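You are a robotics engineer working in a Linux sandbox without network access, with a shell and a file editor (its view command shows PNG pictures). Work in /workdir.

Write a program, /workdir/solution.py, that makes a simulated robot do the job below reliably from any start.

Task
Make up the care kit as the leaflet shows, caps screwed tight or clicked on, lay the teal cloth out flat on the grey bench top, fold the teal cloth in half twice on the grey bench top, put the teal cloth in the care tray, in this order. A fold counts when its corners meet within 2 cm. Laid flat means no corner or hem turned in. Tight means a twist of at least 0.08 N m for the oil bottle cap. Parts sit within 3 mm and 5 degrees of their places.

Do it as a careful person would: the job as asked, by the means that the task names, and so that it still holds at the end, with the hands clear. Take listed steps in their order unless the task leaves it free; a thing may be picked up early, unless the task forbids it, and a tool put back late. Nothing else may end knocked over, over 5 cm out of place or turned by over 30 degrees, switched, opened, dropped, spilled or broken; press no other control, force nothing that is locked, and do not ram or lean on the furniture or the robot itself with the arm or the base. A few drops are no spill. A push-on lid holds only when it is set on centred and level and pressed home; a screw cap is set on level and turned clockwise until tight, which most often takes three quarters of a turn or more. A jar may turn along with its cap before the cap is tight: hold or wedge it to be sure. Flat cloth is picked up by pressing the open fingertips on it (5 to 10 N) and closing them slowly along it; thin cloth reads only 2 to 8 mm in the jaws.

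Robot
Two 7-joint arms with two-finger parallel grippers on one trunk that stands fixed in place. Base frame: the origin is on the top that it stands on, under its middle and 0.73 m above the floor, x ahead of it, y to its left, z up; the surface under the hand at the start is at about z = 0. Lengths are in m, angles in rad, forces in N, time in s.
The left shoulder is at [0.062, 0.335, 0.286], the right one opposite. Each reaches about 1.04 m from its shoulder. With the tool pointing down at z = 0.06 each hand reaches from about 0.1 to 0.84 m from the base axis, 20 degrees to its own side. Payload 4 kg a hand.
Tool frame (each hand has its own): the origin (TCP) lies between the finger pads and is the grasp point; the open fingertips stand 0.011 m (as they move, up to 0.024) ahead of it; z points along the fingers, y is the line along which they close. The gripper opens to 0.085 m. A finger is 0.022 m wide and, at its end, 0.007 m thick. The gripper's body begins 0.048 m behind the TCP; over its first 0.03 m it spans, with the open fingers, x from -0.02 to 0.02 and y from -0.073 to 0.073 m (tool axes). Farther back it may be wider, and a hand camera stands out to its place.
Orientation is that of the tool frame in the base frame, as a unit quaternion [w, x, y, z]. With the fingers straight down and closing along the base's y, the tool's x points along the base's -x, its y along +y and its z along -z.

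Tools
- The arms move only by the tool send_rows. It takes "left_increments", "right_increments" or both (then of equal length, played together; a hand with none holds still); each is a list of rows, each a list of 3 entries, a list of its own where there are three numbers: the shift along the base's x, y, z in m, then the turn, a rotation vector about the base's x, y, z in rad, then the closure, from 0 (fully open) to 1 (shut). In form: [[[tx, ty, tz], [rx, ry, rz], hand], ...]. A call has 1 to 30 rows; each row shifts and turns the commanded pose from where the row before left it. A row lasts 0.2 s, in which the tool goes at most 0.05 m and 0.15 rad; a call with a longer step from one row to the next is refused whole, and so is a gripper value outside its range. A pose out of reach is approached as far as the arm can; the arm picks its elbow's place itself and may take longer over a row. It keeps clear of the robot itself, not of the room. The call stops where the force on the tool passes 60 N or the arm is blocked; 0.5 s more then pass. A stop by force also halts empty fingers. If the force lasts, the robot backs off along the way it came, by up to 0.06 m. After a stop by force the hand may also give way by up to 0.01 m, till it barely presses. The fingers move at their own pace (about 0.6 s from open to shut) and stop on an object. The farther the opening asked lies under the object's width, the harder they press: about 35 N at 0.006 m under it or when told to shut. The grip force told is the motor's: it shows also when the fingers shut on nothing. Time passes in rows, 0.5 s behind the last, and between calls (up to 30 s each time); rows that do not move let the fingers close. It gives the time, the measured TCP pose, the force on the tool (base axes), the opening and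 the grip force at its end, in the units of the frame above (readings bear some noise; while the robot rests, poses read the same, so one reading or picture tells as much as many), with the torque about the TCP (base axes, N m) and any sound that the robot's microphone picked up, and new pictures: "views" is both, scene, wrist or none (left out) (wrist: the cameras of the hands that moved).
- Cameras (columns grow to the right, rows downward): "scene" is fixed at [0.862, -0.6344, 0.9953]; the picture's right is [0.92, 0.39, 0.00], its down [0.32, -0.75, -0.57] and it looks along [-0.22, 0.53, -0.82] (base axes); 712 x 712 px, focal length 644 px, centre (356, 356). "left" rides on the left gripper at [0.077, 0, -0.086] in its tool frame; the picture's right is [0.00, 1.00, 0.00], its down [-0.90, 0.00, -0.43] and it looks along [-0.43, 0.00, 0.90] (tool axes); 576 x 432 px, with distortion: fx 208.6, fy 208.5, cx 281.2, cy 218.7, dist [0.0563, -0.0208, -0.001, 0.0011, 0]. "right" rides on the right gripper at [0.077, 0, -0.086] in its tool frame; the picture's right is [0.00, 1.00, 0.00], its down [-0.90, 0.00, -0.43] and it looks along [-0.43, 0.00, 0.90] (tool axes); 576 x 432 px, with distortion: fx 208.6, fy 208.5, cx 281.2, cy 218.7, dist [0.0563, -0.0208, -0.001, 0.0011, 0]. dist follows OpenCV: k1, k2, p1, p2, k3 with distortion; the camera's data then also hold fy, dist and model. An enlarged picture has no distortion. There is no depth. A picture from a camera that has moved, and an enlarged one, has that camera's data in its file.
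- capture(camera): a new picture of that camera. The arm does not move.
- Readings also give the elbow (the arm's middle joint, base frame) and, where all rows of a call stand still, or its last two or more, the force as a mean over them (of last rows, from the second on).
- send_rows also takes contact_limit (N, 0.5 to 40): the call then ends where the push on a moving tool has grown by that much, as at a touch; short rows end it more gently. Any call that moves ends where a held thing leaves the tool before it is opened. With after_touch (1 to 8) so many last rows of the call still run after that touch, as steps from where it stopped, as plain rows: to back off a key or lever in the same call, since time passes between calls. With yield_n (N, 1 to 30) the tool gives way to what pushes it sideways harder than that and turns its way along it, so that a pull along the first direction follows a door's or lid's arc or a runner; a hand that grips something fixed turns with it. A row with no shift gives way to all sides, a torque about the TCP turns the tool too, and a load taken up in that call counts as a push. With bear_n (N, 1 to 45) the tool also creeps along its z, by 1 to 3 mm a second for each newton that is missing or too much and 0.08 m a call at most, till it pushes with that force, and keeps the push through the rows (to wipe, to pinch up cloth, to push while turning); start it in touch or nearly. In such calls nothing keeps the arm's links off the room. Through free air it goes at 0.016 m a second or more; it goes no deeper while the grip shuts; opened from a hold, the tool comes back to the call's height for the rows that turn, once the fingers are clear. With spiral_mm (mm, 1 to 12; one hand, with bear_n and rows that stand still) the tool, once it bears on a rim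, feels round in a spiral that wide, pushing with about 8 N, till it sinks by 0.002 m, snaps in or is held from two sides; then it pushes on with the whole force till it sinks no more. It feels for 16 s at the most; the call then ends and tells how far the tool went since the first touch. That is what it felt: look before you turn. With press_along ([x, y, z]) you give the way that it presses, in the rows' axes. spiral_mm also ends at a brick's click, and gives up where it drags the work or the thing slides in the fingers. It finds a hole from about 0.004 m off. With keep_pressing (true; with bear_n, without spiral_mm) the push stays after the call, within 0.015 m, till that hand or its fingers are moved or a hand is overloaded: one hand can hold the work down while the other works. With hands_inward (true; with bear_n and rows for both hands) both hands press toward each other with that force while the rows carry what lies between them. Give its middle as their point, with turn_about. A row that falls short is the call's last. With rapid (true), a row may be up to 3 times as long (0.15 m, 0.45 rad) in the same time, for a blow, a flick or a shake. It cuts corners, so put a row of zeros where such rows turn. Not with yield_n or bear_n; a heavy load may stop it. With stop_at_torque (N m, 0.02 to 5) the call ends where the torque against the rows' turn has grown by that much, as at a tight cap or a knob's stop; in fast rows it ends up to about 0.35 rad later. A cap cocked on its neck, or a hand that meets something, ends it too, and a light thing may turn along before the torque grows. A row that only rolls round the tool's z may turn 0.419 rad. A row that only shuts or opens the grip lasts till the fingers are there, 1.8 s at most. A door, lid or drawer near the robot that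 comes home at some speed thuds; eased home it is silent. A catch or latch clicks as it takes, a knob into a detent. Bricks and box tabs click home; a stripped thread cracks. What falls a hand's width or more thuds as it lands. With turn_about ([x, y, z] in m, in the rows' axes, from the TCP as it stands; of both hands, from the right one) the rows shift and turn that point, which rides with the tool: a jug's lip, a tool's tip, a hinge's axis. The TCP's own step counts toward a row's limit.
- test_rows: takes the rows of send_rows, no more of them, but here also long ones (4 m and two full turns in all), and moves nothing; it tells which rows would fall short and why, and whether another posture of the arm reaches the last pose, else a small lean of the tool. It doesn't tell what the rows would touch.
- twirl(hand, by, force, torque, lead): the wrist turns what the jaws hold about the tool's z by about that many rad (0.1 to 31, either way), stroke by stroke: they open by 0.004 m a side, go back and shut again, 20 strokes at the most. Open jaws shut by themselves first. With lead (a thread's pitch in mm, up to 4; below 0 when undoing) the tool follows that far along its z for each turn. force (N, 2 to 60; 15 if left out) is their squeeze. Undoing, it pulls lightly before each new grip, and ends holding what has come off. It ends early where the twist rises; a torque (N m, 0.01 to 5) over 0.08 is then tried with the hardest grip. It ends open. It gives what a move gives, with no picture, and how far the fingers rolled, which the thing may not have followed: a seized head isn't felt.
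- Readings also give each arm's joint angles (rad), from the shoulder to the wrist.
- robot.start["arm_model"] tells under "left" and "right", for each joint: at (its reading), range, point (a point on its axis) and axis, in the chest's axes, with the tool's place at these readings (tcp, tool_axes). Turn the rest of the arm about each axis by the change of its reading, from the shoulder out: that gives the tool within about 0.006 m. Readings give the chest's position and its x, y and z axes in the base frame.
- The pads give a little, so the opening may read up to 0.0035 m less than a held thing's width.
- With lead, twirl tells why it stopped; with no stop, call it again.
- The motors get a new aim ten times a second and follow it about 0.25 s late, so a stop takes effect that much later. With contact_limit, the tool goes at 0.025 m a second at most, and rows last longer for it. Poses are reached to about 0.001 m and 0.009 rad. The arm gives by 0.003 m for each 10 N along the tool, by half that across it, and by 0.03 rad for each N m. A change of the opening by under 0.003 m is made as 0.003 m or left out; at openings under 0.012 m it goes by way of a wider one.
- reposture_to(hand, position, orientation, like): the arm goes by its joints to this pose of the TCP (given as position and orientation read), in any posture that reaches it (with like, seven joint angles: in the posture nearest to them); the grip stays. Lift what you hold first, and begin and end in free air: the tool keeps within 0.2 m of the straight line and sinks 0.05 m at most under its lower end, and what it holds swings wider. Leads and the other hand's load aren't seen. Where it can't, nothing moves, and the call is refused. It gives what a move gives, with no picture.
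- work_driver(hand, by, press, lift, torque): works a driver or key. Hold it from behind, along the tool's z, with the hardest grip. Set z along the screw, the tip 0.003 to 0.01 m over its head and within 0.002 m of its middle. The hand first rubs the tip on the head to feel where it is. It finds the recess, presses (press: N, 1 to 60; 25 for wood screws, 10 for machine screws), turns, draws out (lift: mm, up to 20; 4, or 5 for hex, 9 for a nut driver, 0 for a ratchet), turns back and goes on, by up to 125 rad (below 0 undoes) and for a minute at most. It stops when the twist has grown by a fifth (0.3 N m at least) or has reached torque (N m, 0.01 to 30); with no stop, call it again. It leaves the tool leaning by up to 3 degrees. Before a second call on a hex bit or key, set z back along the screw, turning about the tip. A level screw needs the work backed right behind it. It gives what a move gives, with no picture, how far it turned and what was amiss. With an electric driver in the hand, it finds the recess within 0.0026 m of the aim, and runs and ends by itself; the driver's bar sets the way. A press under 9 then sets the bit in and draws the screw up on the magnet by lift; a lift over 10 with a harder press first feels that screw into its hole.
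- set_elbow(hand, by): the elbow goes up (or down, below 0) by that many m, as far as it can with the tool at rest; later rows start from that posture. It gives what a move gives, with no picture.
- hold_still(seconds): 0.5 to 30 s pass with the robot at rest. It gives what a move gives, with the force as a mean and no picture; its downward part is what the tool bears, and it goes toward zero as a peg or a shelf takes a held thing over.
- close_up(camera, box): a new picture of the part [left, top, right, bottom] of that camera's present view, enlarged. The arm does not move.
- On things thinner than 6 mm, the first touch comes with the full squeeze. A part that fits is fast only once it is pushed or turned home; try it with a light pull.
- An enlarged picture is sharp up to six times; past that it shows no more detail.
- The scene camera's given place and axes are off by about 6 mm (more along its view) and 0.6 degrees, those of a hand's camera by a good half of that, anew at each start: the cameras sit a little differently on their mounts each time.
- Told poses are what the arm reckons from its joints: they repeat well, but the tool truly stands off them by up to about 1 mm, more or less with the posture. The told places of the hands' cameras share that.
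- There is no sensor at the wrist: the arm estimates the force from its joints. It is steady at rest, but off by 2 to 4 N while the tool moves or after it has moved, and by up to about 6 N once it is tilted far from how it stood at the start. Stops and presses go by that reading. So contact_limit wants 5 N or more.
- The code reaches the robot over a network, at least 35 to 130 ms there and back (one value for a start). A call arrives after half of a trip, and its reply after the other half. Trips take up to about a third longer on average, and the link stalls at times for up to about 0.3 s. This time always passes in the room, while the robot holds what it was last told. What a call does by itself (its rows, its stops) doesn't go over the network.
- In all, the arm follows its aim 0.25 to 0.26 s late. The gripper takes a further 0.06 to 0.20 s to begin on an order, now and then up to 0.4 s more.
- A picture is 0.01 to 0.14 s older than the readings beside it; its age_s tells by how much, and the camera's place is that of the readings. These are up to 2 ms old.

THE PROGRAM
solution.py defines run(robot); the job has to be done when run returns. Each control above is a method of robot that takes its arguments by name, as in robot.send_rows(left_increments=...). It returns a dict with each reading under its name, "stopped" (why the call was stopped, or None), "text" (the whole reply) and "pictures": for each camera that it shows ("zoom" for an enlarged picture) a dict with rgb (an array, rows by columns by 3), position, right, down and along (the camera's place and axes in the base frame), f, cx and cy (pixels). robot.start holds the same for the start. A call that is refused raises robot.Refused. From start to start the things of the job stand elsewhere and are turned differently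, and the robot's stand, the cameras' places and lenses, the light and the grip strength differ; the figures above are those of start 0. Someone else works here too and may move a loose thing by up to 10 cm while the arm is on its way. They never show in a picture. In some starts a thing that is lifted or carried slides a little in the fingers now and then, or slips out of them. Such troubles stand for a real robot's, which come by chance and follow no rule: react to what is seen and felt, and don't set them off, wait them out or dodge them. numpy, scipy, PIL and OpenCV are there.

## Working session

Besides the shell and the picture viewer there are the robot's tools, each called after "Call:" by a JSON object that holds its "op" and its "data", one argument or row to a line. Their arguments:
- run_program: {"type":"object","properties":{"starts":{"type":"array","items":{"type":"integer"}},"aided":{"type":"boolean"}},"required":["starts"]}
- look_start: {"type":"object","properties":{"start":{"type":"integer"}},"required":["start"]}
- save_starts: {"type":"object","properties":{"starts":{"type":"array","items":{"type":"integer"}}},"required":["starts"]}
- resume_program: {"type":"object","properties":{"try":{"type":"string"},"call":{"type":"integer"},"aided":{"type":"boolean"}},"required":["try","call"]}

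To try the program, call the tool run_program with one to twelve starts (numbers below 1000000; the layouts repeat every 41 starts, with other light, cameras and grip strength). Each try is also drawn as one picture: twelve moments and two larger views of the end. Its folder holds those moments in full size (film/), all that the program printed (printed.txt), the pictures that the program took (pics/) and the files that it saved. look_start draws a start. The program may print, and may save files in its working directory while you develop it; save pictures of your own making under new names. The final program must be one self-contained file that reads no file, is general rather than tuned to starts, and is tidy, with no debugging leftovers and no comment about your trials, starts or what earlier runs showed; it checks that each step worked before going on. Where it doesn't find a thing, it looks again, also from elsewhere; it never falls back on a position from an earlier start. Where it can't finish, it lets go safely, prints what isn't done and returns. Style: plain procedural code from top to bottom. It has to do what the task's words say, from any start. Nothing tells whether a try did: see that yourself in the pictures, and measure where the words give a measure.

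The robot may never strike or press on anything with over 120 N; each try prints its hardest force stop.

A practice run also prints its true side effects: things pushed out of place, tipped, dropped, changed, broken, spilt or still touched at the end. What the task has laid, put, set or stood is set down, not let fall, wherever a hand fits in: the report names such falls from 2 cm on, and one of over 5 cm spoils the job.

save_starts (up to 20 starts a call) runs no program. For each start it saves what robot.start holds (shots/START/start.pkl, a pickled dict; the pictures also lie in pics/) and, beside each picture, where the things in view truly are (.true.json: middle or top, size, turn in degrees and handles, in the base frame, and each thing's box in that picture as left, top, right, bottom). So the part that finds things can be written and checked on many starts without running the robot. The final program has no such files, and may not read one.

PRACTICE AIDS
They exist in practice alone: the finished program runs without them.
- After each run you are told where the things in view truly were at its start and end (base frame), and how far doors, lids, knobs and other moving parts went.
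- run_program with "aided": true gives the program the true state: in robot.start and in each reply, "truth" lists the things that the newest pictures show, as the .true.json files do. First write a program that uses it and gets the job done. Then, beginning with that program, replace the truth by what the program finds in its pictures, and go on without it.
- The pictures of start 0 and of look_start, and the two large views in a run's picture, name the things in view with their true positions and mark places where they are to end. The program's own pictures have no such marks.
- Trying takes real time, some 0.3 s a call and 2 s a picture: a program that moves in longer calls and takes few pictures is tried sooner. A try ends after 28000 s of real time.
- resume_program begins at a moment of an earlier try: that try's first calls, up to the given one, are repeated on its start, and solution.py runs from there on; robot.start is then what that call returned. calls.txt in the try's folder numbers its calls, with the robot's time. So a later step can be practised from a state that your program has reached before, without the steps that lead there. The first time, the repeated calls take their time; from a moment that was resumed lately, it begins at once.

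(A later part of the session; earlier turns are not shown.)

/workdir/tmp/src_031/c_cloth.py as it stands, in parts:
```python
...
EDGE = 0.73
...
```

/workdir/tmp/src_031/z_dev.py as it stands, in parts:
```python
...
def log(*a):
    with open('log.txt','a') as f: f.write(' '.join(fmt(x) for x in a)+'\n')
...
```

Call:
{"op": "run_program", "data": {
  "starts": [0,1,2,3,7,8,9,11,13,15,19,25],
  "aided": true
}}

```text
start 0: the program ran to its end; ended at 628 s after 314 calls; force stops 0; side effects: none; picture: runs/032_start0/film.png
truly, at the start (base frame, m): care tray middle [0.551, 0.288, 0.015], turned 82.0 degrees; beeswax tin middle [0.685, 0.477, 0.028], turned -174.0 degrees; wood soap bottle middle [0.551, 0.453, 0.054], turned 161.0 degrees; worktop oil bottle middle [0.49, 0.464, 0.061], turned 92.0 degrees; oil bottle cap middle [0.442, 0.526, 0.015], turned -42.0 degrees; soap bottle cap middle [0.55, 0.516, 0.018], turned 160.0 degrees; beeswax tin lid middle [0.62, 0.582, 0.012], turned 62.0 degrees; teal cloth middle [0.516, -0.014, 0.019], its own corners [[0.54, -0.124, 0.001], [0.534, -0.014, 0.001], [0.412, 0.083, 0.011], [0.575, -0.045, 0.001]], 24% lying open; grey bench top top [0.34, 0.113, 0.0], turned 90.0 degrees; care tray top [0.586, 0.284, 0.006], turned 82.0 degrees; worktop care leaflet middle [0.26, 0.112, 0.133], turned 90.0 degrees; care goods board middle [0.573, 0.503, 0.004], turned 92.0 degrees; beige shorts middle [0.217, 0.555, 0.037], its own corners (two of the hem, then the upper outer ends) [[0.226, 0.606, 0.005], [0.107, 0.599, 0.005], [0.094, 0.49, 0.009], [0.244, 0.465, 0.007]], the middle of its top edge [0.139, 0.536, 0.005], 19% lying open; laser bracket middle [0.76, 0.723, 0.311], slid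 to -0.0 (shut 0.0, open 0.16); clothes tub middle [0.205, 0.561, 0.03], turned -180.0 degrees
truly, at the end (base frame, m): care tray middle [0.551, 0.288, 0.015], turned 82.0 degrees; beeswax tin middle [0.685, 0.477, 0.028], turned -174.0 degrees; wood soap bottle middle [0.551, 0.453, 0.054], turned 161.0 degrees; worktop oil bottle middle [0.49, 0.464, 0.061], turned 92.0 degrees; oil bottle cap middle [0.442, 0.526, 0.015], turned -42.0 degrees; soap bottle cap middle [0.55, 0.516, 0.018], turned 160.0 degrees; beeswax tin lid middle [0.62, 0.582, 0.012], turned 62.0 degrees; teal cloth middle [0.596, -0.035, 0.004], its own corners [[0.732, 0.1, 0.005], [0.506, 0.104, 0.001], [0.523, -0.175, 0.005], [0.736, -0.144, 0.001]], 76% lying open; grey bench top top [0.34, 0.113, 0.0], turned 90.0 degrees; care tray top [0.586, 0.284, 0.006], turned 82.0 degrees; worktop care leaflet middle [0.26, 0.112, 0.133], turned 90.0 degrees
truly, parts that move: laser bracket slides from 0 (shut) to 160 (open) mm: -0 at the start, -0 to -0 on the way, -0 at the end; laser pole crank turns from 0 (shut) to 2880 (open) degrees: -0 at the start, -0 to -0 on the way, -0 at the end

start 1: the program ran to its end; ended at 612 s after 315 calls; force stops 1, the hardest at 60 N; side effects: none; picture: runs/032_start1/film.png
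truly, at the start (base frame, m): care tray middle [0.51, 0.302, 0.015], turned 3.0 degrees; beeswax tin middle [0.644, 0.518, 0.028], turned 90.0 degrees; wood soap bottle middle [0.543, 0.498, 0.054], turned 166.0 degrees; worktop oil bottle middle [0.402, 0.519, 0.05], turned -90.0 degrees; oil bottle cap middle [0.49, 0.476, 0.014], turned 15.0 degrees; soap bottle cap middle [0.587, 0.57, 0.018], turned -74.0 degrees; beeswax tin lid middle [0.566, 0.67, 0.007], turned 134.0 degrees; teal cloth middle [0.559, 0.095, 0.02], its own corners [[0.616, 0.002, 0.002], [0.604, 0.099, 0.007], [0.438, 0.151, 0.004], [0.611, 0.097, 0.008]], 17% lying open; grey bench top top [0.34, 0.162, 0.0], turned 90.0 degrees; care tray top [0.511, 0.267, 0.006], turned 3.0 degrees; worktop care leaflet middle [0.26, 0.162, 0.133], turned 90.0 degrees; beige shorts middle [0.217, 0.605, 0.037], its own corners (two of the hem, then the upper outer ends) [[0.226, 0.656, 0.005], [0.107, 0.649, 0.005], [0.094, 0.54, 0.009], [0.243, 0.515, 0.007]], the middle of its top edge [0.139, 0.586, 0.005], 19% lying open; care goods board middle [0.56, 0.55, 0.004], turned 90.0 degrees; clothes tub middle [0.204, 0.611, 0.03], turned 180.0 degrees
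truly, at the end (base frame, m): care tray middle [0.51, 0.302, 0.015], turned 3.0 degrees; beeswax tin middle [0.644, 0.518, 0.028], turned 90.0 degrees; wood soap bottle middle [0.543, 0.498, 0.054], turned 166.0 degrees; worktop oil bottle middle [0.402, 0.519, 0.05], turned -90.0 degrees; oil bottle cap middle [0.49, 0.476, 0.014], turned 15.0 degrees; soap bottle cap middle [0.587, 0.57, 0.018], turned -74.0 degrees; beeswax tin lid middle [0.566, 0.67, 0.007], turned 134.0 degrees; teal cloth middle [0.509, -0.025, 0.003], its own corners [[0.361, -0.147, 0.001], [0.63, -0.164, 0.011], [0.654, 0.119, 0.001], [0.391, 0.094, 0.002]], 87% lying open; grey bench top top [0.34, 0.162, 0.0], turned 90.0 degrees; care tray top [0.511, 0.267, 0.006], turned 3.0 degrees; worktop care leaflet middle [0.26, 0.159, 0.133], turned 90.0 degrees
truly, parts that move: laser bracket slides from 0 (shut) to 160 (open) mm: -0 at the start, -0 to -0 on the way, -0 at the end

start 2: the program ran to its end; ended at 664 s after 327 calls; force stops 0; side effects: none; picture: runs/032_start2/film.png
truly, at the start (base frame, m): care tray middle [0.533, 0.308, 0.015], turned 91.0 degrees; beeswax tin middle [0.644, 0.468, 0.028], turned 90.0 degrees; wood soap bottle middle [0.56, 0.464, 0.054], turned 90.0 degrees; worktop oil bottle middle [0.492, 0.455, 0.061], turned 135.0 degrees; oil bottle cap middle [0.495, 0.531, 0.017], turned 126.0 degrees; soap bottle cap middle [0.502, 0.611, 0.01], turned 169.0 degrees; beeswax tin lid middle [0.623, 0.58, 0.012], turned 44.0 degrees; teal cloth middle [0.571, 0.004, 0.021], its own corners [[0.606, -0.1, 0.001], [0.588, -0.012, 0.002], [0.482, 0.105, 0.001], [0.61, -0.014, 0.035]], 19% lying open; grey bench top top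 [0.34, 0.112, 0.0], turned 90.0 degrees; care tray top [0.568, 0.308, 0.006], turned 91.0 degrees; worktop care leaflet middle [0.26, 0.112, 0.133], turned 90.0 degrees; care goods board middle [0.56, 0.5, 0.004], turned 90.0 degrees; beige shorts middle [0.217, 0.555, 0.037], its own corners (two of the hem, then the upper outer ends) [[0.227, 0.606, 0.005], [0.107, 0.599, 0.005], [0.095, 0.49, 0.009], [0.244, 0.465, 0.007]], the middle of its top edge [0.14, 0.536, 0.005], 19% lying open; laser bracket middle [0.76, 0.723, 0.311], slid to -0.0 (shut 0.0, open 0.16); clothes tub middle [0.205, 0.561, 0.03], turned 180.0 degrees
truly, at the end (base frame, m): care tray middle [0.533, 0.308, 0.015], turned 91.0 degrees; beeswax tin middle [0.644, 0.468, 0.028], turned 90.0 degrees; wood soap bottle middle [0.56, 0.464, 0.054], turned 90.0 degrees; worktop oil bottle middle [0.492, 0.455, 0.061], turned 135.0 degrees; oil bottle cap middle [0.495, 0.531, 0.017], turned 126.0 degrees; soap bottle cap middle [0.502, 0.611, 0.01], turned 169.0 degrees; beeswax tin lid middle [0.623, 0.58, 0.012], turned 44.0 degrees; teal cloth middle [0.546, -0.021, 0.002], its own corners [[0.686, -0.172, 0.001], [0.396, -0.163, 0.001], [0.405, 0.101, 0.001], [0.689, 0.124, 0.003]], 97% lying open; grey bench top top [0.34, 0.112, 0.0], turned 90.0 degrees; care tray top [0.568, 0.308, 0.006], turned 91.0 degrees; worktop care leaflet middle [0.26, 0.112, 0.133], turned 90.0 degrees
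truly, parts that move: laser bracket slides from 0 (shut) to 160 (open) mm: -0 at the start, -0 to -0 on the way, -0 at the end; laser pole crank turns from 0 (shut) to 2880 (open) degrees: -0 at the start, -0 to -0 on the way, -0 at the end

start 3: the program ran to its end; ended at 622 s after 315 calls; force stops 0; side effects: none; picture: runs/032_start3/film.png
truly, at the start (base frame, m): care tray middle [0.564, 0.303, 0.015], turned 98.0 degrees; beeswax tin middle [0.694, 0.55, 0.026], turned -90.0 degrees; wood soap bottle middle [0.56, 0.464, 0.054], turned 90.0 degrees; worktop oil bottle middle [0.476, 0.464, 0.061], turned 90.0 degrees; oil bottle cap middle [0.444, 0.518, 0.017], turned 32.0 degrees; soap bottle cap middle [0.614, 0.62, 0.01], turned -170.0 degrees; beeswax tin lid middle [0.528, 0.57, 0.013], turned -32.0 degrees; teal cloth middle [0.506, -0.011, 0.021], its own corners [[0.542, -0.131, 0.004], [0.509, -0.019, 0.001], [0.405, 0.068, 0.001], [0.566, -0.012, 0.011]], 21% lying open; grey bench top top [0.34, 0.113, 0.0], turned 90.0 degrees; care tray top [0.598, 0.308, 0.006], turned 98.0 degrees; worktop care leaflet middle [0.26, 0.112, 0.133], turned 90.0 degrees; care goods board middle [0.56, 0.5, 0.004], turned 90.0 degrees; beige shorts middle [0.217, 0.555, 0.037], its own corners (two of the hem, then the upper outer ends) [[0.226, 0.606, 0.005], [0.107, 0.599, 0.005], [0.094, 0.49, 0.009], [0.244, 0.465, 0.007]], the middle of its top edge [0.139, 0.536, 0.005], 19% lying open; clothes tub middle [0.205, 0.561, 0.03], turned -180.0 degrees
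truly, at the end (base frame, m): care tray middle [0.56, 0.308, 0.015], turned 96.0 degrees; beeswax tin middle [0.694, 0.55, 0.026], turned -90.0 degrees; wood soap bottle middle [0.56, 0.464, 0.054], turned 90.0 degrees; worktop oil bottle middle [0.476, 0.464, 0.061], turned 90.0 degrees; oil bottle cap middle [0.444, 0.518, 0.017], turned 32.0 degrees; soap bottle cap middle [0.614, 0.62, 0.01], turned -170.0 degrees; beeswax tin lid middle [0.528, 0.57, 0.013], turned -32.0 degrees; teal cloth middle [0.617, -0.083, 0.001], its own corners [[0.759, 0.057, -0.009], [0.758, -0.235, -0.007], [0.463, -0.22, 0.001], [0.472, 0.067, 0.004]], 97% lying open; grey bench top top [0.34, 0.113, 0.0], turned 90.0 degrees; care tray top [0.595, 0.312, 0.006], turned 96.0 degrees
truly, parts that move: laser bracket slides from 0 (shut) to 160 (open) mm: -0 at the start, -0 to -0 on the way, -0 at the end; laser pole crank turns from 0 (shut) to 2880 (open) degrees: -0 at the start, -0 to -0 on the way, -0 at the end; spares carton right bottom flap turns from 90 (shut) to 0 (open) degrees: -0 at the start, -0 to -0 on the way, -0 at the end; spares carton back bottom flap turns from 90 (shut) to 0 (open) degrees: 0 at the start, 0 to 0 on the way, 0 at the end; spares carton front bottom flap turns from 90 (shut) to 0 (open) degrees: 0 at the start, 0 to 0 on the way, 0 at the end; spares carton left bottom flap turns from 90 (shut) to 0 (open) degrees: 0 at the start, 0 to 0 on the way, 0 at the end

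start 7: the program ran to its end; ended at 771 s after 382 calls; force stops 0; side effects: none; picture: runs/032_start7/film.png
truly, at the start (base frame, m): care tray middle [0.522, 0.293, 0.015], turned 90.0 degrees; beeswax tin middle [0.696, 0.457, 0.026], turned -31.0 degrees; wood soap bottle middle [0.56, 0.464, 0.054], turned 90.0 degrees; worktop oil bottle middle [0.476, 0.464, 0.061], turned 90.0 degrees; oil bottle cap middle [0.476, 0.538, 0.017], turned 90.0 degrees; soap bottle cap middle [0.536, 0.602, 0.01], turned 90.0 degrees; beeswax tin lid middle [0.624, 0.617, 0.007], turned 33.0 degrees; teal cloth middle [0.499, 0.015, 0.018], its own corners [[0.541, -0.095, 0.001], [0.521, 0.005, 0.002], [0.387, 0.109, 0.001], [0.567, 0.026, 0.01]], 23% lying open; grey bench top top [0.34, 0.113, 0.0], turned 90.0 degrees; care tray top [0.557, 0.293, 0.006], turned 90.0 degrees; worktop care leaflet middle [0.26, 0.112, 0.133], turned 90.0 degrees; care goods board middle [0.56, 0.5, 0.004], turned 90.0 degrees; laser bracket middle [0.76, 0.723, 0.311], slid to -0.0 (shut 0.0, open 0.16); beige shorts middle [0.217, 0.555, 0.037], its own corners (two of the hem, then the upper outer ends) [[0.226, 0.606, 0.005], [0.107, 0.599, 0.005], [0.094, 0.49, 0.009], [0.244, 0.465, 0.007]], the middle of its top edge [0.139, 0.536, 0.005], 19% lying open; clothes tub middle [0.205, 0.561, 0.03], turned -180.0 degrees; blue quick clamp release tab middle [0.507, 0.941, 0.163], slid to -0.0 (shut 0.0, open 0.004)
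truly, at the end (base frame, m): care tray middle [0.522, 0.293, 0.015], turned 90.0 degrees; beeswax tin middle [0.696, 0.457, 0.026], turned -31.0 degrees; wood soap bottle middle [0.56, 0.464, 0.054], turned 90.0 degrees; worktop oil bottle middle [0.476, 0.464, 0.061], turned 90.0 degrees; oil bottle cap middle [0.476, 0.538, 0.017], turned 90.0 degrees; soap bottle cap middle [0.536, 0.602, 0.01], turned 90.0 degrees; beeswax tin lid middle [0.624, 0.617, 0.007], turned 33.0 degrees; teal cloth middle [0.677, -0.089, -0.018], its own corners [[0.547, 0.06, 0.004], [0.547, -0.232, 0.001], [0.755, -0.238, -0.092], [0.743, 0.054, -0.098]], 68% lying open; grey bench top top [0.34, 0.113, 0.0], turned 90.0 degrees; care tray top [0.557, 0.293, 0.006], turned 90.0 degrees; worktop care leaflet middle [0.26, 0.112, 0.133], turned 90.0 degrees
truly, parts that move: laser bracket slides from 0 (shut) to 160 (open) mm: -0 at the start, -0 to -0 on the way, -0 at the end; blue quick clamp release tab slides from 0 (shut) to 4 (open) mm: -0 at the start, -0 to -0 on the way, -0 at the end; laser pole crank turns from 0 (shut) to 2880 (open) degrees: -0 at the start, -0 to -0 on the way, -0 at the end

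start 8: the program ran to its end; ended at 722 s after 349 calls; force stops 1, the hardest at 60 N; side effects: none; picture: runs/032_start8/film.png
truly, at the start (base frame, m): care tray middle [0.539, 0.219, 0.015], turned 31.0 degrees; beeswax tin middle [0.681, 0.454, 0.028], turned -71.0 degrees; wood soap bottle middle [0.605, 0.364, 0.018], turned 179.0 degrees; worktop oil bottle middle [0.476, 0.464, 0.061], turned 90.0 degrees; oil bottle cap middle [0.464, 0.522, 0.017], turned 176.0 degrees; soap bottle cap middle [0.562, 0.613, 0.01], turned -135.0 degrees; beeswax tin lid middle [0.637, 0.571, 0.013], turned -73.0 degrees; teal cloth middle [0.568, 0.038, 0.03], its own corners [[0.606, -0.071, 0.001], [0.582, 0.052, 0.001], [0.492, 0.162, 0.007], [0.615, 0.039, 0.02]], 19% lying open; grey bench top top [0.34, 0.113, 0.0], turned 90.0 degrees; care tray top [0.557, 0.189, 0.006], turned 31.0 degrees; worktop care leaflet middle [0.26, 0.112, 0.133], turned 90.0 degrees; care goods board middle [0.56, 0.5, 0.004], turned 90.0 degrees; beige shorts middle [0.217, 0.555, 0.037], its own corners (two of the hem, then the upper outer ends) [[0.226, 0.606, 0.005], [0.107, 0.599, 0.005], [0.094, 0.49, 0.009], [0.244, 0.465, 0.007]], the middle of its top edge [0.139, 0.536, 0.005], 19% lying open; clothes tub middle [0.205, 0.561, 0.03], turned -180.0 degrees; laser bracket middle [0.76, 0.723, 0.311], slid to -0.0 (shut 0.0, open 0.16)
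truly, at the end (base frame, m): care tray middle [0.539, 0.219, 0.015], turned 31.0 degrees; beeswax tin middle [0.681, 0.454, 0.028], turned -71.0 degrees; wood soap bottle middle [0.605, 0.364, 0.018], turned 179.0 degrees; worktop oil bottle middle [0.476, 0.464, 0.061], turned 90.0 degrees; oil bottle cap middle [0.464, 0.522, 0.017], turned 176.0 degrees; soap bottle cap middle [0.562, 0.613, 0.01], turned -135.0 degrees; beeswax tin lid middle [0.637, 0.571, 0.013], turned -73.0 degrees; teal cloth middle [0.687, -0.198, -0.024], its own corners [[0.568, -0.056, 0.012], [0.565, -0.343, 0.007], [0.744, -0.343, -0.117], [0.745, -0.056, -0.117]], 60% lying open; grey bench top top [0.34, 0.113, 0.0], turned 90.0 degrees; care tray top [0.557, 0.189, 0.006], turned 31.0 degrees; worktop care leaflet middle [0.268, 0.107, 0.133], turned 92.0 degrees
truly, parts that move: laser bracket slides from 0 (shut) to 160 (open) mm: -0 at the start, -0 to -0 on the way, -0 at the end; laser pole crank turns from 0 (shut) to 2880 (open) degrees: -0 at the start, -0 to -0 on the way, -0 at the end; pilot drill battery release button slides from 0 (shut) to 4 (open) mm: -0 at the start, -0 to -0 on the way, -0 at the end

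start 9: the program ran to its end; ended at 458 s after 221 calls; force stops 0; side effects: none; picture: runs/032_start9/film.png
truly, at the start (base frame, m): care tray middle [0.555, 0.289, 0.015], turned 91.0 degrees; beeswax tin middle [0.591, 0.459, 0.028], turned 144.0 degrees; wood soap bottle middle [0.654, 0.535, 0.054], turned -179.0 degrees; worktop oil bottle middle [0.4, 0.446, 0.055], turned 111.0 degrees; oil bottle cap middle [0.515, 0.481, 0.017], turned -146.0 degrees; soap bottle cap middle [0.56, 0.538, 0.018], turned 90.0 degrees; beeswax tin lid middle [0.575, 0.616, 0.007], turned -131.0 degrees; teal cloth middle [0.511, 0.011, 0.019], its own corners [[0.533, -0.102, 0.001], [0.51, 0.001, 0.001], [0.423, 0.113, 0.001], [0.561, -0.009, 0.024]], 21% lying open; grey bench top top [0.34, 0.113, 0.0], turned 90.0 degrees; care tray top [0.59, 0.29, 0.006], turned 91.0 degrees; worktop care leaflet middle [0.26, 0.112, 0.133], turned 90.0 degrees; beige shorts middle [0.217, 0.555, 0.037], its own corners (two of the hem, then the upper outer ends) [[0.226, 0.606, 0.005], [0.106, 0.599, 0.005], [0.093, 0.49, 0.009], [0.243, 0.465, 0.007]], the middle of its top edge [0.138, 0.537, 0.005], 19% lying open; care goods board middle [0.56, 0.5, 0.004], turned 90.0 degrees; clothes tub middle [0.204, 0.561, 0.03], turned 180.0 degrees; laser bracket middle [0.76, 0.723, 0.311], slid to -0.0 (shut 0.0, open 0.16)
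truly, at the end (base frame, m): care tray middle [0.555, 0.289, 0.015], turned 91.0 degrees; beeswax tin middle [0.591, 0.459, 0.028], turned 144.0 degrees; wood soap bottle middle [0.654, 0.535, 0.054], turned -179.0 degrees; worktop oil bottle middle [0.4, 0.446, 0.055], turned 111.0 degrees; oil bottle cap middle [0.515, 0.481, 0.017], turned -146.0 degrees; soap bottle cap middle [0.56, 0.538, 0.018], turned 90.0 degrees; beeswax tin lid middle [0.575, 0.616, 0.007], turned -131.0 degrees; teal cloth middle [0.657, -0.088, -0.009], its own corners [[0.728, 0.05, -0.063], [0.749, -0.228, -0.071], [0.517, -0.233, 0.003], [0.519, 0.058, 0.001]], 76% lying open; grey bench top top [0.34, 0.113, 0.0], turned 90.0 degrees; care tray top [0.59, 0.29, 0.006], turned 91.0 degrees; worktop care leaflet middle [0.26, 0.111, 0.133], turned 90.0 degrees
truly, parts that move: laser bracket slides from 0 (shut) to 160 (open) mm: -0 at the start, -0 to -0 on the way, -0 at the end; laser pole crank turns from 0 (shut) to 2880 (open) degrees: -0 at the start, -0 to -0 on the way, -0 at the end; pilot drill battery release button slides from 0 (shut) to 4 (open) mm: -0 at the start, -0 to -0 on the way, -0 at the end

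start 11: the program ran to its end; ended at 606 s after 294 calls; force stops 0; side effects: none; picture: runs/032_start11/film.png
truly, at the start (base frame, m): care tray middle [0.52, 0.302, 0.015], turned 89.0 degrees; beeswax tin middle [0.644, 0.468, 0.028], turned 90.0 degrees; wood soap bottle middle [0.527, 0.443, 0.054], turned 24.0 degrees; worktop oil bottle middle [0.466, 0.451, 0.061], turned -93.0 degrees; oil bottle cap middle [0.454, 0.559, 0.017], turned 8.0 degrees; soap bottle cap middle [0.549, 0.511, 0.018], turned 104.0 degrees; beeswax tin lid middle [0.527, 0.619, 0.007], turned -61.0 degrees; teal cloth middle [0.523, -0.009, 0.018], its own corners [[0.571, -0.115, 0.001], [0.532, -0.025, 0.003], [0.434, 0.071, 0.001], [0.485, -0.03, 0.001]], 22% lying open; grey bench top top [0.34, 0.112, 0.0], turned 90.0 degrees; care tray top [0.555, 0.301, 0.006], turned 89.0 degrees; worktop care leaflet middle [0.26, 0.112, 0.133], turned 90.0 degrees; care goods board middle [0.56, 0.5, 0.004], turned 90.0 degrees; beige shorts middle [0.217, 0.555, 0.037], its own corners (two of the hem, then the upper outer ends) [[0.227, 0.606, 0.005], [0.107, 0.599, 0.005], [0.095, 0.49, 0.009], [0.244, 0.465, 0.007]], the middle of its top edge [0.14, 0.536, 0.005], 19% lying open; laser bracket middle [0.76, 0.723, 0.311], slid to -0.0 (shut 0.0, open 0.16); clothes tub middle [0.205, 0.561, 0.03], turned 180.0 degrees; blue quick clamp middle [0.495, 0.934, 0.163], turned 90.0 degrees
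truly, at the end (base frame, m): care tray middle [0.52, 0.302, 0.015], turned 89.0 degrees; beeswax tin middle [0.644, 0.468, 0.028], turned 90.0 degrees; wood soap bottle middle [0.527, 0.443, 0.054], turned 24.0 degrees; worktop oil bottle middle [0.466, 0.451, 0.061], turned -93.0 degrees; oil bottle cap middle [0.454, 0.559, 0.017], turned 8.0 degrees; soap bottle cap middle [0.549, 0.511, 0.018], turned 104.0 degrees; beeswax tin lid middle [0.527, 0.619, 0.007], turned -61.0 degrees; teal cloth middle [0.667, -0.088, -0.013], its own corners [[0.532, 0.06, 0.003], [0.741, 0.05, -0.08], [0.744, -0.231, -0.08], [0.534, -0.234, 0.001]], 70% lying open; grey bench top top [0.34, 0.112, 0.0], turned 90.0 degrees; care tray top [0.555, 0.301, 0.006], turned 89.0 degrees; worktop care leaflet middle [0.26, 0.111, 0.133], turned 90.0 degrees
truly, parts that move: laser bracket slides from 0 (shut) to 160 (open) mm: -0 at the start, -0 to -0 on the way, -0 at the end; blue quick clamp release tab slides from 0 (shut) to 4 (open) mm: -0 at the start, -0 to -0 on the way, -0 at the end; laser pole crank turns from 0 (shut) to 2880 (open) degrees: -0 at the start, -0 to -0 on the way, -0 at the end; spares carton front bottom flap turns from 90 (shut) to 0 (open) degrees: 0 at the start, 0 to 0 on the way, 0 at the end

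start 13: the program ran to its end; ended at 755 s after 354 calls; force stops 1, the hardest at 60 N; side effects: none; picture: runs/032_start13/film.png
truly, at the start (base frame, m): care tray middle [0.547, 0.239, 0.015], turned -6.0 degrees; beeswax tin middle [0.655, 0.446, 0.028], turned -129.0 degrees; wood soap bottle middle [0.538, 0.443, 0.054], turned -13.0 degrees; worktop oil bottle middle [0.475, 0.48, 0.061], turned 153.0 degrees; oil bottle cap middle [0.467, 0.572, 0.014], turned -67.0 degrees; soap bottle cap middle [0.545, 0.548, 0.018], turned -145.0 degrees; beeswax tin lid middle [0.613, 0.582, 0.011], turned -4.0 degrees; teal cloth middle [0.588, 0.032, 0.022], its own corners [[0.641, -0.058, 0.001], [0.612, 0.039, 0.001], [0.487, 0.11, 0.001], [0.633, 0.023, 0.045]], 16% lying open; grey bench top top [0.34, 0.113, 0.0], turned 90.0 degrees; care tray top [0.543, 0.204, 0.006], turned -6.0 degrees; worktop care leaflet middle [0.26, 0.112, 0.133], turned 90.0 degrees; care goods board middle [0.56, 0.5, 0.004], turned 90.0 degrees; laser bracket middle [0.76, 0.723, 0.311], slid to -0.0 (shut 0.0, open 0.16); beige shorts middle [0.217, 0.555, 0.037], its own corners (two of the hem, then the upper outer ends) [[0.226, 0.606, 0.005], [0.107, 0.599, 0.005], [0.094, 0.49, 0.009], [0.244, 0.465, 0.007]], the middle of its top edge [0.139, 0.536, 0.005], 19% lying open; clothes tub middle [0.205, 0.561, 0.03], turned -180.0 degrees
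truly, at the end (base frame, m): care tray middle [0.547, 0.239, 0.015], turned -6.0 degrees; beeswax tin middle [0.655, 0.446, 0.028], turned -129.0 degrees; wood soap bottle middle [0.538, 0.443, 0.054], turned -13.0 degrees; worktop oil bottle middle [0.475, 0.48, 0.061], turned 153.0 degrees; oil bottle cap middle [0.467, 0.572, 0.014], turned -67.0 degrees; soap bottle cap middle [0.545, 0.548, 0.018], turned -145.0 degrees; beeswax tin lid middle [0.613, 0.582, 0.011], turned -4.0 degrees; teal cloth middle [0.679, -0.158, -0.018], its own corners [[0.733, -0.011, -0.092], [0.731, -0.298, -0.094], [0.551, -0.308, 0.002], [0.549, -0.016, 0.001]], 66% lying open; grey bench top top [0.34, 0.113, 0.0], turned 90.0 degrees; care tray top [0.543, 0.204, 0.006], turned -6.0 degrees; worktop care leaflet middle [0.265, 0.111, 0.133], turned 92.0 degrees
truly, parts that move: laser bracket slides from 0 (shut) to 160 (open) mm: -0 at the start, -0 to -0 on the way, -0 at the end; laser pole crank turns from 0 (shut) to 2880 (open) degrees: -0 at the start, -0 to -0 on the way, -0 at the end; blue quick clamp release tab slides from 0 (shut) to 4 (open) mm: -0 at the start, -0 to -0 on the way, -0 at the end

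start 15: the program ran to its end; ended at 666 s after 334 calls; force stops 2, the hardest at 60 N; side effects: none; picture: runs/032_start15/film.png
truly, at the start (base frame, m): care tray middle [0.549, 0.291, 0.015], turned 88.0 degrees; beeswax tin middle [0.691, 0.471, 0.027], turned 170.0 degrees; wood soap bottle middle [0.58, 0.463, 0.054], turned -163.0 degrees; worktop oil bottle middle [0.445, 0.472, 0.061], turned 38.0 degrees; oil bottle cap middle [0.427, 0.575, 0.013], turned -41.0 degrees; soap bottle cap middle [0.515, 0.52, 0.018], turned 13.0 degrees; beeswax tin lid middle [0.53, 0.595, 0.011], turned -76.0 degrees; teal cloth middle [0.508, 0.019, 0.016], its own corners [[0.546, -0.096, 0.004], [0.536, 0.005, 0.001], [0.411, 0.081, 0.001], [0.477, -0.018, 0.017]], 22% lying open; grey bench top top [0.34, 0.112, 0.0], turned 90.0 degrees; care tray top [0.584, 0.289, 0.006], turned 88.0 degrees; worktop care leaflet middle [0.26, 0.112, 0.133], turned 90.0 degrees; care goods board middle [0.559, 0.509, 0.004], turned 92.0 degrees; beige shorts middle [0.217, 0.555, 0.037], its own corners (two of the hem, then the upper outer ends) [[0.227, 0.606, 0.005], [0.107, 0.599, 0.005], [0.095, 0.49, 0.009], [0.244, 0.465, 0.007]], the middle of its top edge [0.14, 0.536, 0.005], 19% lying open; clothes tub middle [0.205, 0.561, 0.03], turned 180.0 degrees; laser bracket middle [0.76, 0.723, 0.311], slid to -0.0 (shut 0.0, open 0.16)
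truly, at the end (base frame, m): care tray middle [0.549, 0.291, 0.015], turned 88.0 degrees; beeswax tin middle [0.691, 0.471, 0.027], turned 170.0 degrees; wood soap bottle middle [0.58, 0.463, 0.054], turned -163.0 degrees; worktop oil bottle middle [0.445, 0.472, 0.061], turned 38.0 degrees; oil bottle cap middle [0.427, 0.575, 0.013], turned -41.0 degrees; soap bottle cap middle [0.515, 0.52, 0.018], turned 13.0 degrees; beeswax tin lid middle [0.53, 0.595, 0.011], turned -76.0 degrees; teal cloth middle [0.667, -0.089, -0.013], its own corners [[0.728, 0.052, -0.071], [0.74, -0.23, -0.085], [0.535, -0.237, 0.001], [0.529, 0.052, 0.001]], 72% lying open; grey bench top top [0.34, 0.112, 0.0], turned 90.0 degrees; care tray top [0.584, 0.289, 0.006], turned 88.0 degrees; worktop care leaflet middle [0.26, 0.109, 0.133], turned 90.0 degrees
truly, parts that move: laser bracket slides from 0 (shut) to 160 (open) mm: -0 at the start, -0 to -0 on the way, -0 at the end; laser pole crank turns from 0 (shut) to 2880 (open) degrees: -0 at the start, -0 to -0 on the way, -0 at the end

start 19: the program ran to its end; ended at 700 s after 352 calls; force stops 2, the hardest at 60 N; side effects: none; picture: runs/032_start19/film.png
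truly, at the start (base frame, m): care tray middle [0.55, 0.252, 0.015], turned 68.0 degrees; beeswax tin middle [0.68, 0.455, 0.028], turned 34.0 degrees; wood soap bottle middle [0.579, 0.461, 0.054], turned 91.0 degrees; worktop oil bottle middle [0.459, 0.472, 0.061], turned 150.0 degrees; oil bottle cap middle [0.494, 0.534, 0.017], turned 91.0 degrees; soap bottle cap middle [0.524, 0.617, 0.01], turned 46.0 degrees; beeswax tin lid middle [0.616, 0.617, 0.007], turned 44.0 degrees; teal cloth middle [0.513, 0.007, 0.017], its own corners [[0.561, -0.107, 0.003], [0.548, -0.007, 0.001], [0.413, 0.085, 0.001], [0.501, -0.027, 0.025]], 22% lying open; grey bench top top [0.34, 0.112, 0.0], turned 90.0 degrees; care tray top [0.582, 0.239, 0.006], turned 68.0 degrees; worktop care leaflet middle [0.26, 0.112, 0.133], turned 90.0 degrees; care goods board middle [0.579, 0.497, 0.004], turned 91.0 degrees; beige shorts middle [0.217, 0.555, 0.037], its own corners (two of the hem, then the upper outer ends) [[0.227, 0.606, 0.005], [0.107, 0.599, 0.005], [0.095, 0.49, 0.009], [0.244, 0.465, 0.007]], the middle of its top edge [0.14, 0.536, 0.005], 19% lying open; clothes tub middle [0.205, 0.561, 0.03], turned 180.0 degrees; laser bracket middle [0.76, 0.723, 0.311], slid to -0.0 (shut 0.0, open 0.16)
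truly, at the end (base frame, m): care tray middle [0.55, 0.252, 0.015], turned 68.0 degrees; beeswax tin middle [0.68, 0.455, 0.028], turned 34.0 degrees; wood soap bottle middle [0.579, 0.461, 0.054], turned 91.0 degrees; worktop oil bottle middle [0.459, 0.472, 0.061], turned 150.0 degrees; oil bottle cap middle [0.494, 0.534, 0.017], turned 91.0 degrees; soap bottle cap middle [0.524, 0.617, 0.01], turned 46.0 degrees; beeswax tin lid middle [0.616, 0.617, 0.007], turned 44.0 degrees; teal cloth middle [0.656, -0.138, -0.009], its own corners [[0.742, -0.284, -0.072], [0.747, 0.004, -0.062], [0.516, 0.008, 0.002], [0.522, -0.285, 0.002]], 76% lying open; grey bench top top [0.34, 0.112, 0.0], turned 90.0 degrees; care tray top [0.582, 0.239, 0.006], turned 68.0 degrees; worktop care leaflet middle [0.26, 0.112, 0.133], turned 90.0 degrees
truly, parts that move: laser bracket slides from 0 (shut) to 160 (open) mm: -0 at the start, -0 to -0 on the way, -0 at the end; laser pole crank turns from 0 (shut) to 2880 (open) degrees: -0 at the start, -0 to -0 on the way, -0 at the end

start 25: the program ran to its end; ended at 481 s after 243 calls; force stops 2, the hardest at 60 N; side effects: none; picture: runs/032_start25/film.png
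truly, at the start (base frame, m): care tray middle [0.554, 0.339, 0.015], turned 91.0 degrees; beeswax tin middle [0.644, 0.518, 0.028], turned 90.0 degrees; wood soap bottle middle [0.56, 0.514, 0.054], turned 90.0 degrees; worktop oil bottle middle [0.476, 0.514, 0.061], turned 90.0 degrees; oil bottle cap middle [0.44, 0.577, 0.017], turned 58.0 degrees; soap bottle cap middle [0.615, 0.67, 0.01], turned 98.0 degrees; beeswax tin lid middle [0.527, 0.603, 0.015], turned 2.0 degrees; teal cloth middle [0.567, 0.066, 0.017], its own corners [[0.602, -0.055, 0.002], [0.595, 0.049, 0.001], [0.47, 0.14, 0.001], [0.519, 0.035, 0.001]], 23% lying open; grey bench top top [0.34, 0.163, 0.0], turned 90.0 degrees; care tray top [0.589, 0.339, 0.006], turned 91.0 degrees; care goods board middle [0.56, 0.55, 0.004], turned 90.0 degrees; worktop care leaflet middle [0.26, 0.162, 0.133], turned 90.0 degrees; beige shorts middle [0.217, 0.605, 0.037], its own corners (two of the hem, then the upper outer ends) [[0.226, 0.656, 0.005], [0.107, 0.649, 0.005], [0.094, 0.54, 0.009], [0.244, 0.515, 0.007]], the middle of its top edge [0.139, 0.586, 0.005], 19% lying open; laser bracket middle [0.76, 0.773, 0.311], slid to -0.0 (shut 0.0, open 0.16); clothes tub middle [0.205, 0.611, 0.03], turned -180.0 degrees; blue quick clamp release tab middle [0.507, 0.991, 0.163], slid to -0.0 (shut 0.0, open 0.004)
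truly, at the end (base frame, m): care tray middle [0.554, 0.339, 0.015], turned 91.0 degrees; beeswax tin middle [0.644, 0.518, 0.028], turned 90.0 degrees; wood soap bottle middle [0.56, 0.514, 0.054], turned 90.0 degrees; worktop oil bottle middle [0.476, 0.514, 0.061], turned 90.0 degrees; oil bottle cap middle [0.44, 0.577, 0.017], turned 58.0 degrees; soap bottle cap middle [0.615, 0.67, 0.01], turned 98.0 degrees; beeswax tin lid middle [0.527, 0.603, 0.015], turned 2.0 degrees; teal cloth middle [0.616, -0.027, 0.005], its own corners [[0.5, 0.123, 0.006], [0.658, 0.116, 0.009], [0.654, -0.17, 0.001], [0.494, -0.168, 0.004]], 68% lying open; grey bench top top [0.34, 0.163, 0.0], turned 90.0 degrees; care tray top [0.589, 0.339, 0.006], turned 91.0 degrees; worktop care leaflet middle [0.26, 0.162, 0.133], turned 90.0 degrees
truly, parts that move: laser bracket slides from 0 (shut) to 160 (open) mm: -0 at the start, -0 to -0 on the way, -0 at the end; blue quick clamp release tab slides from 0 (shut) to 4 (open) mm: -0 at the start, -0 to -0 on the way, -0 at the end
```

```bash
cd /workdir; cat > fl.sh <<'E'
awk '/TRUTH.* flat /{p=1} /TRUTH.* (ends|hem|scr|one) /{if(p)print substr($0,1,30); p=0} p' runs/$1_start$2/log.txt | grep -E "${3:-^(TRUTH|STAGE|GAPS|CLAMP|EDGE|ELBOW|FOLD|WAYS)|OFF|test|stopped}" | cut -c1-${4:-250}
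E
chmod +x fl.sh; ./fl.sh 032 7 | head -70
```

```text
TRUTH 7 flat A0.97 0.98 0.008 pairs [288.0, 289.0, 293.0, 296.0, 410.0, 414.0] ((0.395 0.12 0.002) (0.388 -0.173 0.002) (0.677 -0.178 0.001) (0.683 0.118 0.001))
TRUTH 7 slid1 A0.91 0.92 0.007 pairs [284.0, 285.0, 289.0, 294.0, 404.0, 410.0] ((0.472 0.053 0.002) (0.472 -0.236 0.002) (0.755 -0.235 -0.019) (0.756 0.059 -0.014))
EDGE [[0.4789, 0.0527, 0.0], [0.4754, -0.2334, 0.0]] [[0.7674, 0.0558, 0.0], [0.7639, -0.2334, 0.0]] [[0.7469, 0.0555, 0.0], [0.7485, -0.2334, 0.0]]
CLAMP [[0.757, 0.0357, 0.003], [0.757, -0.2134, 0.003]] 0.085 (0.6569 0.6553) (-0.0014 -0.0074)
ELBOW [0.446, 0.454, 0.4] [0.452, 0.389, 0.4261] [0.0004, 0.0001, -0.0007]
  mv t=197.7 w=580 (l 3 [0.742, 0.0588, 0.0301] e [-2.9, 36.8, 25.2] gap 0.0853 0.1 F [-1.0, 1.8, 0.6] q7 0.887 OFF) (r 3 [0.7394, -0.236, 0.0307] e [-2.7, -36.2, 26.7] gap 0.0853 0.0 F [1.7, 1.5, 2.6] q7 -2.016 OFF) stopped in row 1 (left hand): the
TRUTH 7 missed A0.91 0.92 0.007 pairs [284.0, 285.0, 289.0, 294.0, 404.0, 410.0] ((0.472 0.053 0.002) (0.472 -0.236 0.002) (0.755 -0.235 -0.019) (0.756 0.059 -0.014))
TRUTH 7 slid1 A0.83 0.86 0.007 pairs [254.0, 267.0, 290.0, 291.0, 384.0, 397.0] ((0.488 0.048 0.002) (0.495 -0.242 0.002) (0.745 -0.233 -0.044) (0.752 0.058 -0.037))
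EDGE [[0.4952, 0.0479, 0.0], [0.497, -0.2393, 0.0]] [[0.7661, 0.0546, 0.0], [0.7679, -0.2329, 0.0]] [[0.7436, 0.054, 0.0], [0.7422, -0.2335, 0.0]]
CLAMP [[0.757, 0.0343, 0.003], [0.757, -0.2132, 0.003]] 0.085 (0.657 0.6553) (-0.0014 -0.0074)
ELBOW [0.452, 0.393, 0.4262] [0.4519, 0.3919, 0.4267] [0.0009, -0.0, -0.0011]
  mv t=227.6 w=638 (l 3 [0.7426, 0.0582, 0.029] e [-2.3, 37.6, 24.1] gap 0.0853 0.0 F [-2.5, 1.9, 0.0] q7 0.883 OFF) (r 3 [0.739, -0.236, 0.031] e [-3.1, -36.5, 27.0] gap 0.0853 0.0 F [2.1, 0.6, 0.6] q7 -1.995 OFF) stopped in row 1 (right hand): the 
TRUTH 7 missed A0.83 0.86 0.007 pairs [254.0, 267.0, 290.0, 291.0, 384.0, 397.0] ((0.488 0.048 0.002) (0.495 -0.242 0.002) (0.745 -0.233 -0.044) (0.752 0.058 -0.037))
TRUTH 7 slid1 A0.74 0.76 0.007 pairs [233.0, 241.0, 290.0, 292.0, 369.0, 381.0] ((0.513 0.048 0.002) (0.52 -0.242 0.002) (0.741 -0.233 -0.071) (0.745 0.059 -0.061))
EDGE [[0.5191, 0.0481, 0.0], [0.521, -0.2399, 0.0]] [[0.7657, 0.0536, 0.0], [0.7675, -0.2317, 0.0]] [[0.742, 0.0531, 0.0], [0.7406, -0.2325, 0.0]]
CLAMP [[0.757, 0.0334, 0.003], [0.757, -0.212, 0.003]] 0.085 (0.657 0.6551) (-0.0014 -0.0074)
ELBOW [0.4502, 0.398, 0.4278] [0.4502, 0.398, 0.4278] [0.0, 0.001, 0.0003]
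  mv t=259.3 w=697 (l 3 [0.7412, 0.06, 0.0306] e [-3.7, 40.3, 25.7] gap 0.0853 0.1 F [0.6, 0.6, -0.7] q7 0.878 OFF) (r 3 [0.7381, -0.2405, 0.0353] e [-4.0, -42.2, 31.3] gap 0.0849 0.1 F [1.4, -0.1, 0.9] q7 -1.995 OFF) stopped in row 1 (right hand): t
TRUTH 7 missed A0.74 0.76 0.007 pairs [233.0, 241.0, 290.0, 292.0, 369.0, 381.0] ((0.513 0.048 0.002) (0.52 -0.242 0.002) (0.741 -0.233 -0.071) (0.745 0.059 -0.061))
TRUTH 7 slid1 A0.66 0.68 0.01 pairs [218.0, 221.0, 289.0, 291.0, 359.0, 368.0] ((0.54 0.05 0.002) (0.545 -0.241 0.002) (0.741 -0.232 -0.093) (0.742 0.057 -0.088))
EDGE [[0.5455, 0.0496, 0.0], [0.5455, -0.2391, 0.0]] [[0.7676, 0.0526, 0.0], [0.7674, -0.2307, 0.0]] [[0.7425, 0.0523, 0.0], [0.7425, -0.2317, 0.0]]
CLAMP [[0.757, 0.0325, 0.003], [0.757, -0.2111, 0.003]] 0.085 (0.6571 0.6549) (-0.0014 -0.0074)
ELBOW [0.4491, 0.404, 0.4281] [0.452, 0.3729, 0.4331] [-0.0005, -0.0005, 0.001]
  mv t=289.8 w=741 (l 3 [0.7407, 0.0587, 0.0326] e [-4.2, 39.9, 27.7] gap 0.0849 0.1 F [-0.4, 0.5, -0.8] q7 0.918 OFF) (r 3 [0.7377, -0.241, 0.0381] e [-4.4, -43.5, 34.1] gap 0.0853 0.2 F [2.4, 1.3, 2.0] q7 -2.009 OFF) stopped in row 1 (left hand): t
TRUTH 7 missed A0.66 0.68 0.01 pairs [218.0, 221.0, 289.0, 291.0, 359.0, 368.0] ((0.54 0.05 0.002) (0.545 -0.241 0.002) (0.741 -0.232 -0.093) (0.742 0.057 -0.088))
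TRUTH 7 fold1 A0.66 0.68 0.01 pairs [218.0, 221.0, 289.0, 291.0, 359.0, 368.0] ((0.54 0.05 0.002) (0.545 -0.241 0.002) (0.741 -0.232 -0.093) (0.742 0.057 -0.088))
FOLDED 0.6581 [0.0496, 0.0509, -0.0082, -0.0045] 0.0036 [0.0026, 0.0004, 0.0001, 0.0004]
TRUTH 7 hem A0.66 0.68 0.01 pa
TRUTH 7 flat A0.98 0.98 0.008 pairs [290.0, 291.0, 291.0, 296.0, 412.0, 414.0] ((0.396 0.115 0.003) (0.396 -0.176 0.001) (0.687 -0.18 0.001) (0.686 0.116 0.001))
TRUTH 7 slid1 A0.91 0.94 0.008 pairs [283.0, 285.0, 290.0, 295.0, 405.0, 410.0] ((0.471 0.059 0.003) (0.472 -0.231 0.001) (0.754 -0.237 -0.017) (0.755 0.058 -0.016))
EDGE [[0.4778, 0.0592, 0.0], [0.4747, -0.2275, 0.0]] [[0.768, 0.0558, 0.0], [0.7648, -0.2347, 0.0]] [[0.7461, 0.056, 0.0], [0.7463, -0.2343, 0.0]]
CLAMP [[0.757, 0.0359, 0.003], [0.757, -0.2145, 0.003]] 0.085 (0.6568 0.6556) (-0.0014 -0.0074)
ELBOW [0.4479, 0.4231, 0.419] [0.4499, 0.4042, 0.4249] [0.0017, -0.0002, 0.0]
  mv t=423.4 w=1077 (l 3 [0.7414, 0.0602, 0.0304] e [-3.5, 38.0, 25.5] gap 0.0853 0.2 F [2.0, 2.4, 0.0] q7 0.859 OFF) (r 3 [0.7381, -0.2413, 0.0326] e [-4.0, -40.4, 28.6] gap 0.0853 0.0 F [1.9, -0.1, 2.5] q7 -2.004 OFF) stopped in row 1 (right hand):
TRUTH 7 missed A0.91 0.94 0.008 pairs [283.0, 285.0, 290.0, 295.0, 405.0, 410.0] ((0.471 0.059 0.003) (0.472 -0.231 0.001) (0.754 -0.237 -0.017) (0.755 0.058 -0.016))
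TRUTH 7 slid1 A0.83 0.85 0.008 pairs [255.0, 262.0, 291.0, 292.0, 389.0, 390.0] ((0.49 0.055 0.003) (0.495 -0.237 0.001) (0.746 -0.236 -0.043) (0.748 0.055 -0.041))
EDGE [[0.4947, 0.0547, 0.0], [0.4981, -0.2335, 0.0]] [[0.7649, 0.0545, 0.0], [0.7684, -0.2335, 0.0]] [[0.7423, 0.0545, 0.0], [0.7438, -0.2335, 0.0]]
CLAMP [[0.757, 0.0345, 0.003], [0.757, -0.2135, 0.003]] 0.085 (0.6569 0.6553) (-0.0014 -0.0074)
ELBOW [0.4488, 0.411, 0.423] [0.452, 0.3799, 0.43] [0.0001, 0.0004, -0.0005]
  mv t=457.3 w=1134 (l 3 [0.7412, 0.0622, 0.0311] e [-3.7, 41.4, 26.2] gap 0.0853 0.1 F [-2.3, 2.9, -2.1] q7 0.894 OFF) (r 3 [0.738, -0.2408, 0.0367] e [-4.1, -41.0, 32.7] gap 0.0853 0.2 F [1.6, 0.4, 1.0] q7 -2.002 OFF) stopped in row 1 (right hand):
TRUTH 7 missed A0.83 0.85 0.008 pairs [255.0, 262.0, 291.0, 292.0, 389.0, 390.0] ((0.49 0.055 0.003) (0.495 -0.237 0.001) (0.746 -0.236 -0.043) (0.748 0.055 -0.041))
TRUTH 7 slid1 A0.74 0.76 0.008 pairs [232.0, 239.0, 292.0, 294.0, 375.0, 377.0] ((0.515 0.056 0.003) (0.518 -0.236 0.001) (0.74 -0.238 -0.066) (0.743 0.056 -0.068))
EDGE [[0.5205, 0.0559, 0.0], [0.5205, -0.2325, 0.0]] [[0.7672, 0.0537, 0.0], [0.7672, -0.2325, 0.0]] [[0.7415, 0.0539, 0.0], [0.7412, -0.2325, 0.0]]
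CLAMP [[0.757, 0.0338, 0.003], [0.757, -0.2125, 0.003]] 0.085 (0.657 0.6551) (-0.0014 -0.0074)
ELBOW [0.4509, 0.385, 0.4302] [0.4509, 0.385, 0.4302] [0.0, 0.0004, -0.0002]
  mv t=488.9 w=1196 (l 3 [0.7411, 0.0602, 0.0321] e [-3.8, 40.1, 27.2] gap 0.0849 0.1 F [0.0, 0.2, -0.1] q7 0.887 OFF) (r 3 [0.7386, -0.2398, 0.0353] e [-3.5, -41.0, 31.3] gap 0.0853 0.1 F [0.8, 1.7, 2.4] q7 -2.012 OFF) stopped in row 1 (right hand):
TRUTH 7 missed A0.74 0.76 0.008 pairs [232.0, 239.0, 292.0, 294.0, 375.0, 377.0] ((0.515 0.056 0.003) (0.518 -0.236 0.001) (0.74 -0.238 -0.066) (0.743 0.056 -0.068))
TRUTH 7 slid1 A0.64 0.67 0.007 pairs [222.0, 223.0, 291.0, 293.0, 364.0, 371.0] ((0.545 0.055 0.003) (0.548 -0.236 0.001) (0.747 -0.239 -0.098) (0.744 0.054 -0.098))
EDGE [[0.5495, 0.0553, 0.0], [0.5495, -0.2344, 0.0]] [[0.7695, 0.0523, 0.0], [0.7695, -0.2315, 0.0]] [[0.7389, 0.0527, 0.0], [0.7413, -0.2319, 0.0]]
CLAMP [[0.757, 0.0325, 0.003], [0.757, -0.2117, 0.003]] 0.085 (0.6571 0.655) (-0.0014 -0.0074)
ELBOW [0.4507, 0.387, 0.4301] [0.4507, 0.387, 0.4301] [0.0002, -0.0011, 0.0005]
  mv t=520.9 w=1252 (l 3 [0.7415, 0.0568, 0.0312] e [-3.4, 38.0, 26.3] gap 0.0853 0.0 F [-0.6, 1.7, -1.7] q7 0.895 OFF) (r 3 [0.7384, -0.2351, 0.0321] e [-3.7, -37.1, 28.1] gap 0.0853 0.1 F [2.2, 2.8, 1.6] q7 -2.009 OFF) stopped in row 1 (right hand)
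TRUTH 7 missed A0.64 0.67 0.007 pairs [222.0, 223.0, 291.0, 293.0, 364.0, 371.0] ((0.545 0.055 0.003) (0.548 -0.236 0.001) (0.747 -0.239 -0.098) (0.744 0.054 -0.098))
TRUTH 7 fold1 A0.64 0.67 0.007 pairs [222.0, 223.0, 291.0, 293.0, 364.0, 371.0] ((0.545 0.055 0.003) (0.548 -0.236 0.001) (0.747 -0.239 -0.098) (0.744 0.054 -0.098))
FOLDED 0.6422 [0.0441, 0.0459, -0.0083, -0.0032] 0.003 [0.0007, 0.0008, 0.0001, 0.0001]
TRUTH 7 hem A0.64 0.67 0.007 p
TRUTH 7 flat A0.98 0.96 0.008 pairs [287.0, 290.0, 290.0, 296.0, 408.0, 414.0] ((0.399 0.113 0.004) (0.399 -0.177 0.001) (0.689 -0.183 0.007) (0.686 0.113 0.001))
TRUTH 7 slid1 A0.91 0.93 0.007 pairs [283.0, 288.0, 291.0, 293.0, 403.0, 414.0] ((0.472 0.059 0.004) (0.475 -0.232 0.001) (0.763 -0.235 -0.013) (0.755 0.058 -0.012))
EDGE [[0.4749, 0.0574, 0.0], [0.4778, -0.2292, 0.0]] [[0.7646, 0.0542, 0.0], [0.7675, -0.2335, 0.0]] [[0.7457, 0.0544, 0.0], [0.7493, -0.2332, 0.0]]
CLAMP [[0.757, 0.0343, 0.003], [0.757, -0.2134, 0.003]] 0.085 (0.657 0.6553) (-0.0014 -0.0074)
ELBOW [0.4449, 0.4479, 0.409] [0.4489, 0.412, 0.424] [-0.0016, 0.0008, -0.0002]
  mv t=664.5 w=1613 (l 3 [0.7412, 0.0616, 0.0315] e [-3.7, 40.9, 26.6] gap 0.0853 0.0 F [-2.8, 2.6, -1.0] q7 0.867 OFF) (r 3 [0.738, -0.2391, 0.0338] e [-4.1, -39.4, 29.8] gap 0.0849 0.0 F [1.3, 1.5, 1.0] q7 -2.014 OFF) stopped in row 1 (right hand):
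TRUTH 7 missed A0.91 0.93 0.007 pairs [283.0, 288.0, 291.0, 293.0, 403.0, 414.0] ((0.472 0.059 0.004) (0.475 -0.232 0.001) (0.763 -0.235 -0.013) (0.755 0.058 -0.012))
TRUTH 7 slid1 A0.83 0.86 0.007 pairs [265.0, 267.0, 289.0, 291.0, 388.0, 399.0] ((0.489 0.058 0.004) (0.494 -0.233 0.002) (0.758 -0.233 -0.038) (0.75 0.056 -0.04))
EDGE [[0.4911, 0.0566, 0.0], [0.4968, -0.2315, 0.0]] [[0.7627, 0.055, 0.0], [0.7684, -0.2315, 0.0]] [[0.7425, 0.0551, 0.0], [0.7425, -0.2315, 0.0]]
CLAMP [[0.757, 0.0351, 0.003], [0.757, -0.2115, 0.003]] 0.085 (0.6569 0.655) (-0.0014 -0.0074)
ELBOW [0.4491, 0.416, 0.4211] [0.4519, 0.3859, 0.43] [0.0005, 0.0, 0.0]
  mv t=697.1 w=1656 (l 3 [0.7411, 0.0597, 0.0308] e [-3.8, 38.3, 25.9] gap 0.0853 0.2 F [1.5, 2.1, -0.4] q7 0.899 OFF) (r 3 [0.7387, -0.2378, 0.0335] e [-3.4, -40.0, 29.5] gap 0.0853 0.0 F [1.6, 2.3, 0.6] q7 -2.033 OFF) stopped in row 1 (right hand):
TRUTH 7 missed A0.83 0.86 0.007 pairs [265.0, 267.0, 289.0, 291.0, 388.0, 399.0] ((0.489 0.058 0.004) (0.494 -0.233 0.002) (0.758 -0.233 -0.038) (0.75 0.056 -0.04))
TRUTH 7 slid1 A0.74 0.76 0.007 pairs [236.0, 246.0, 292.0, 293.0, 372.0, 386.0] ((0.516 0.059 0.004) (0.518 -0.233 0.001) (0.755 -0.237 -0.063) (0.742 0.056 -0.065))
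```

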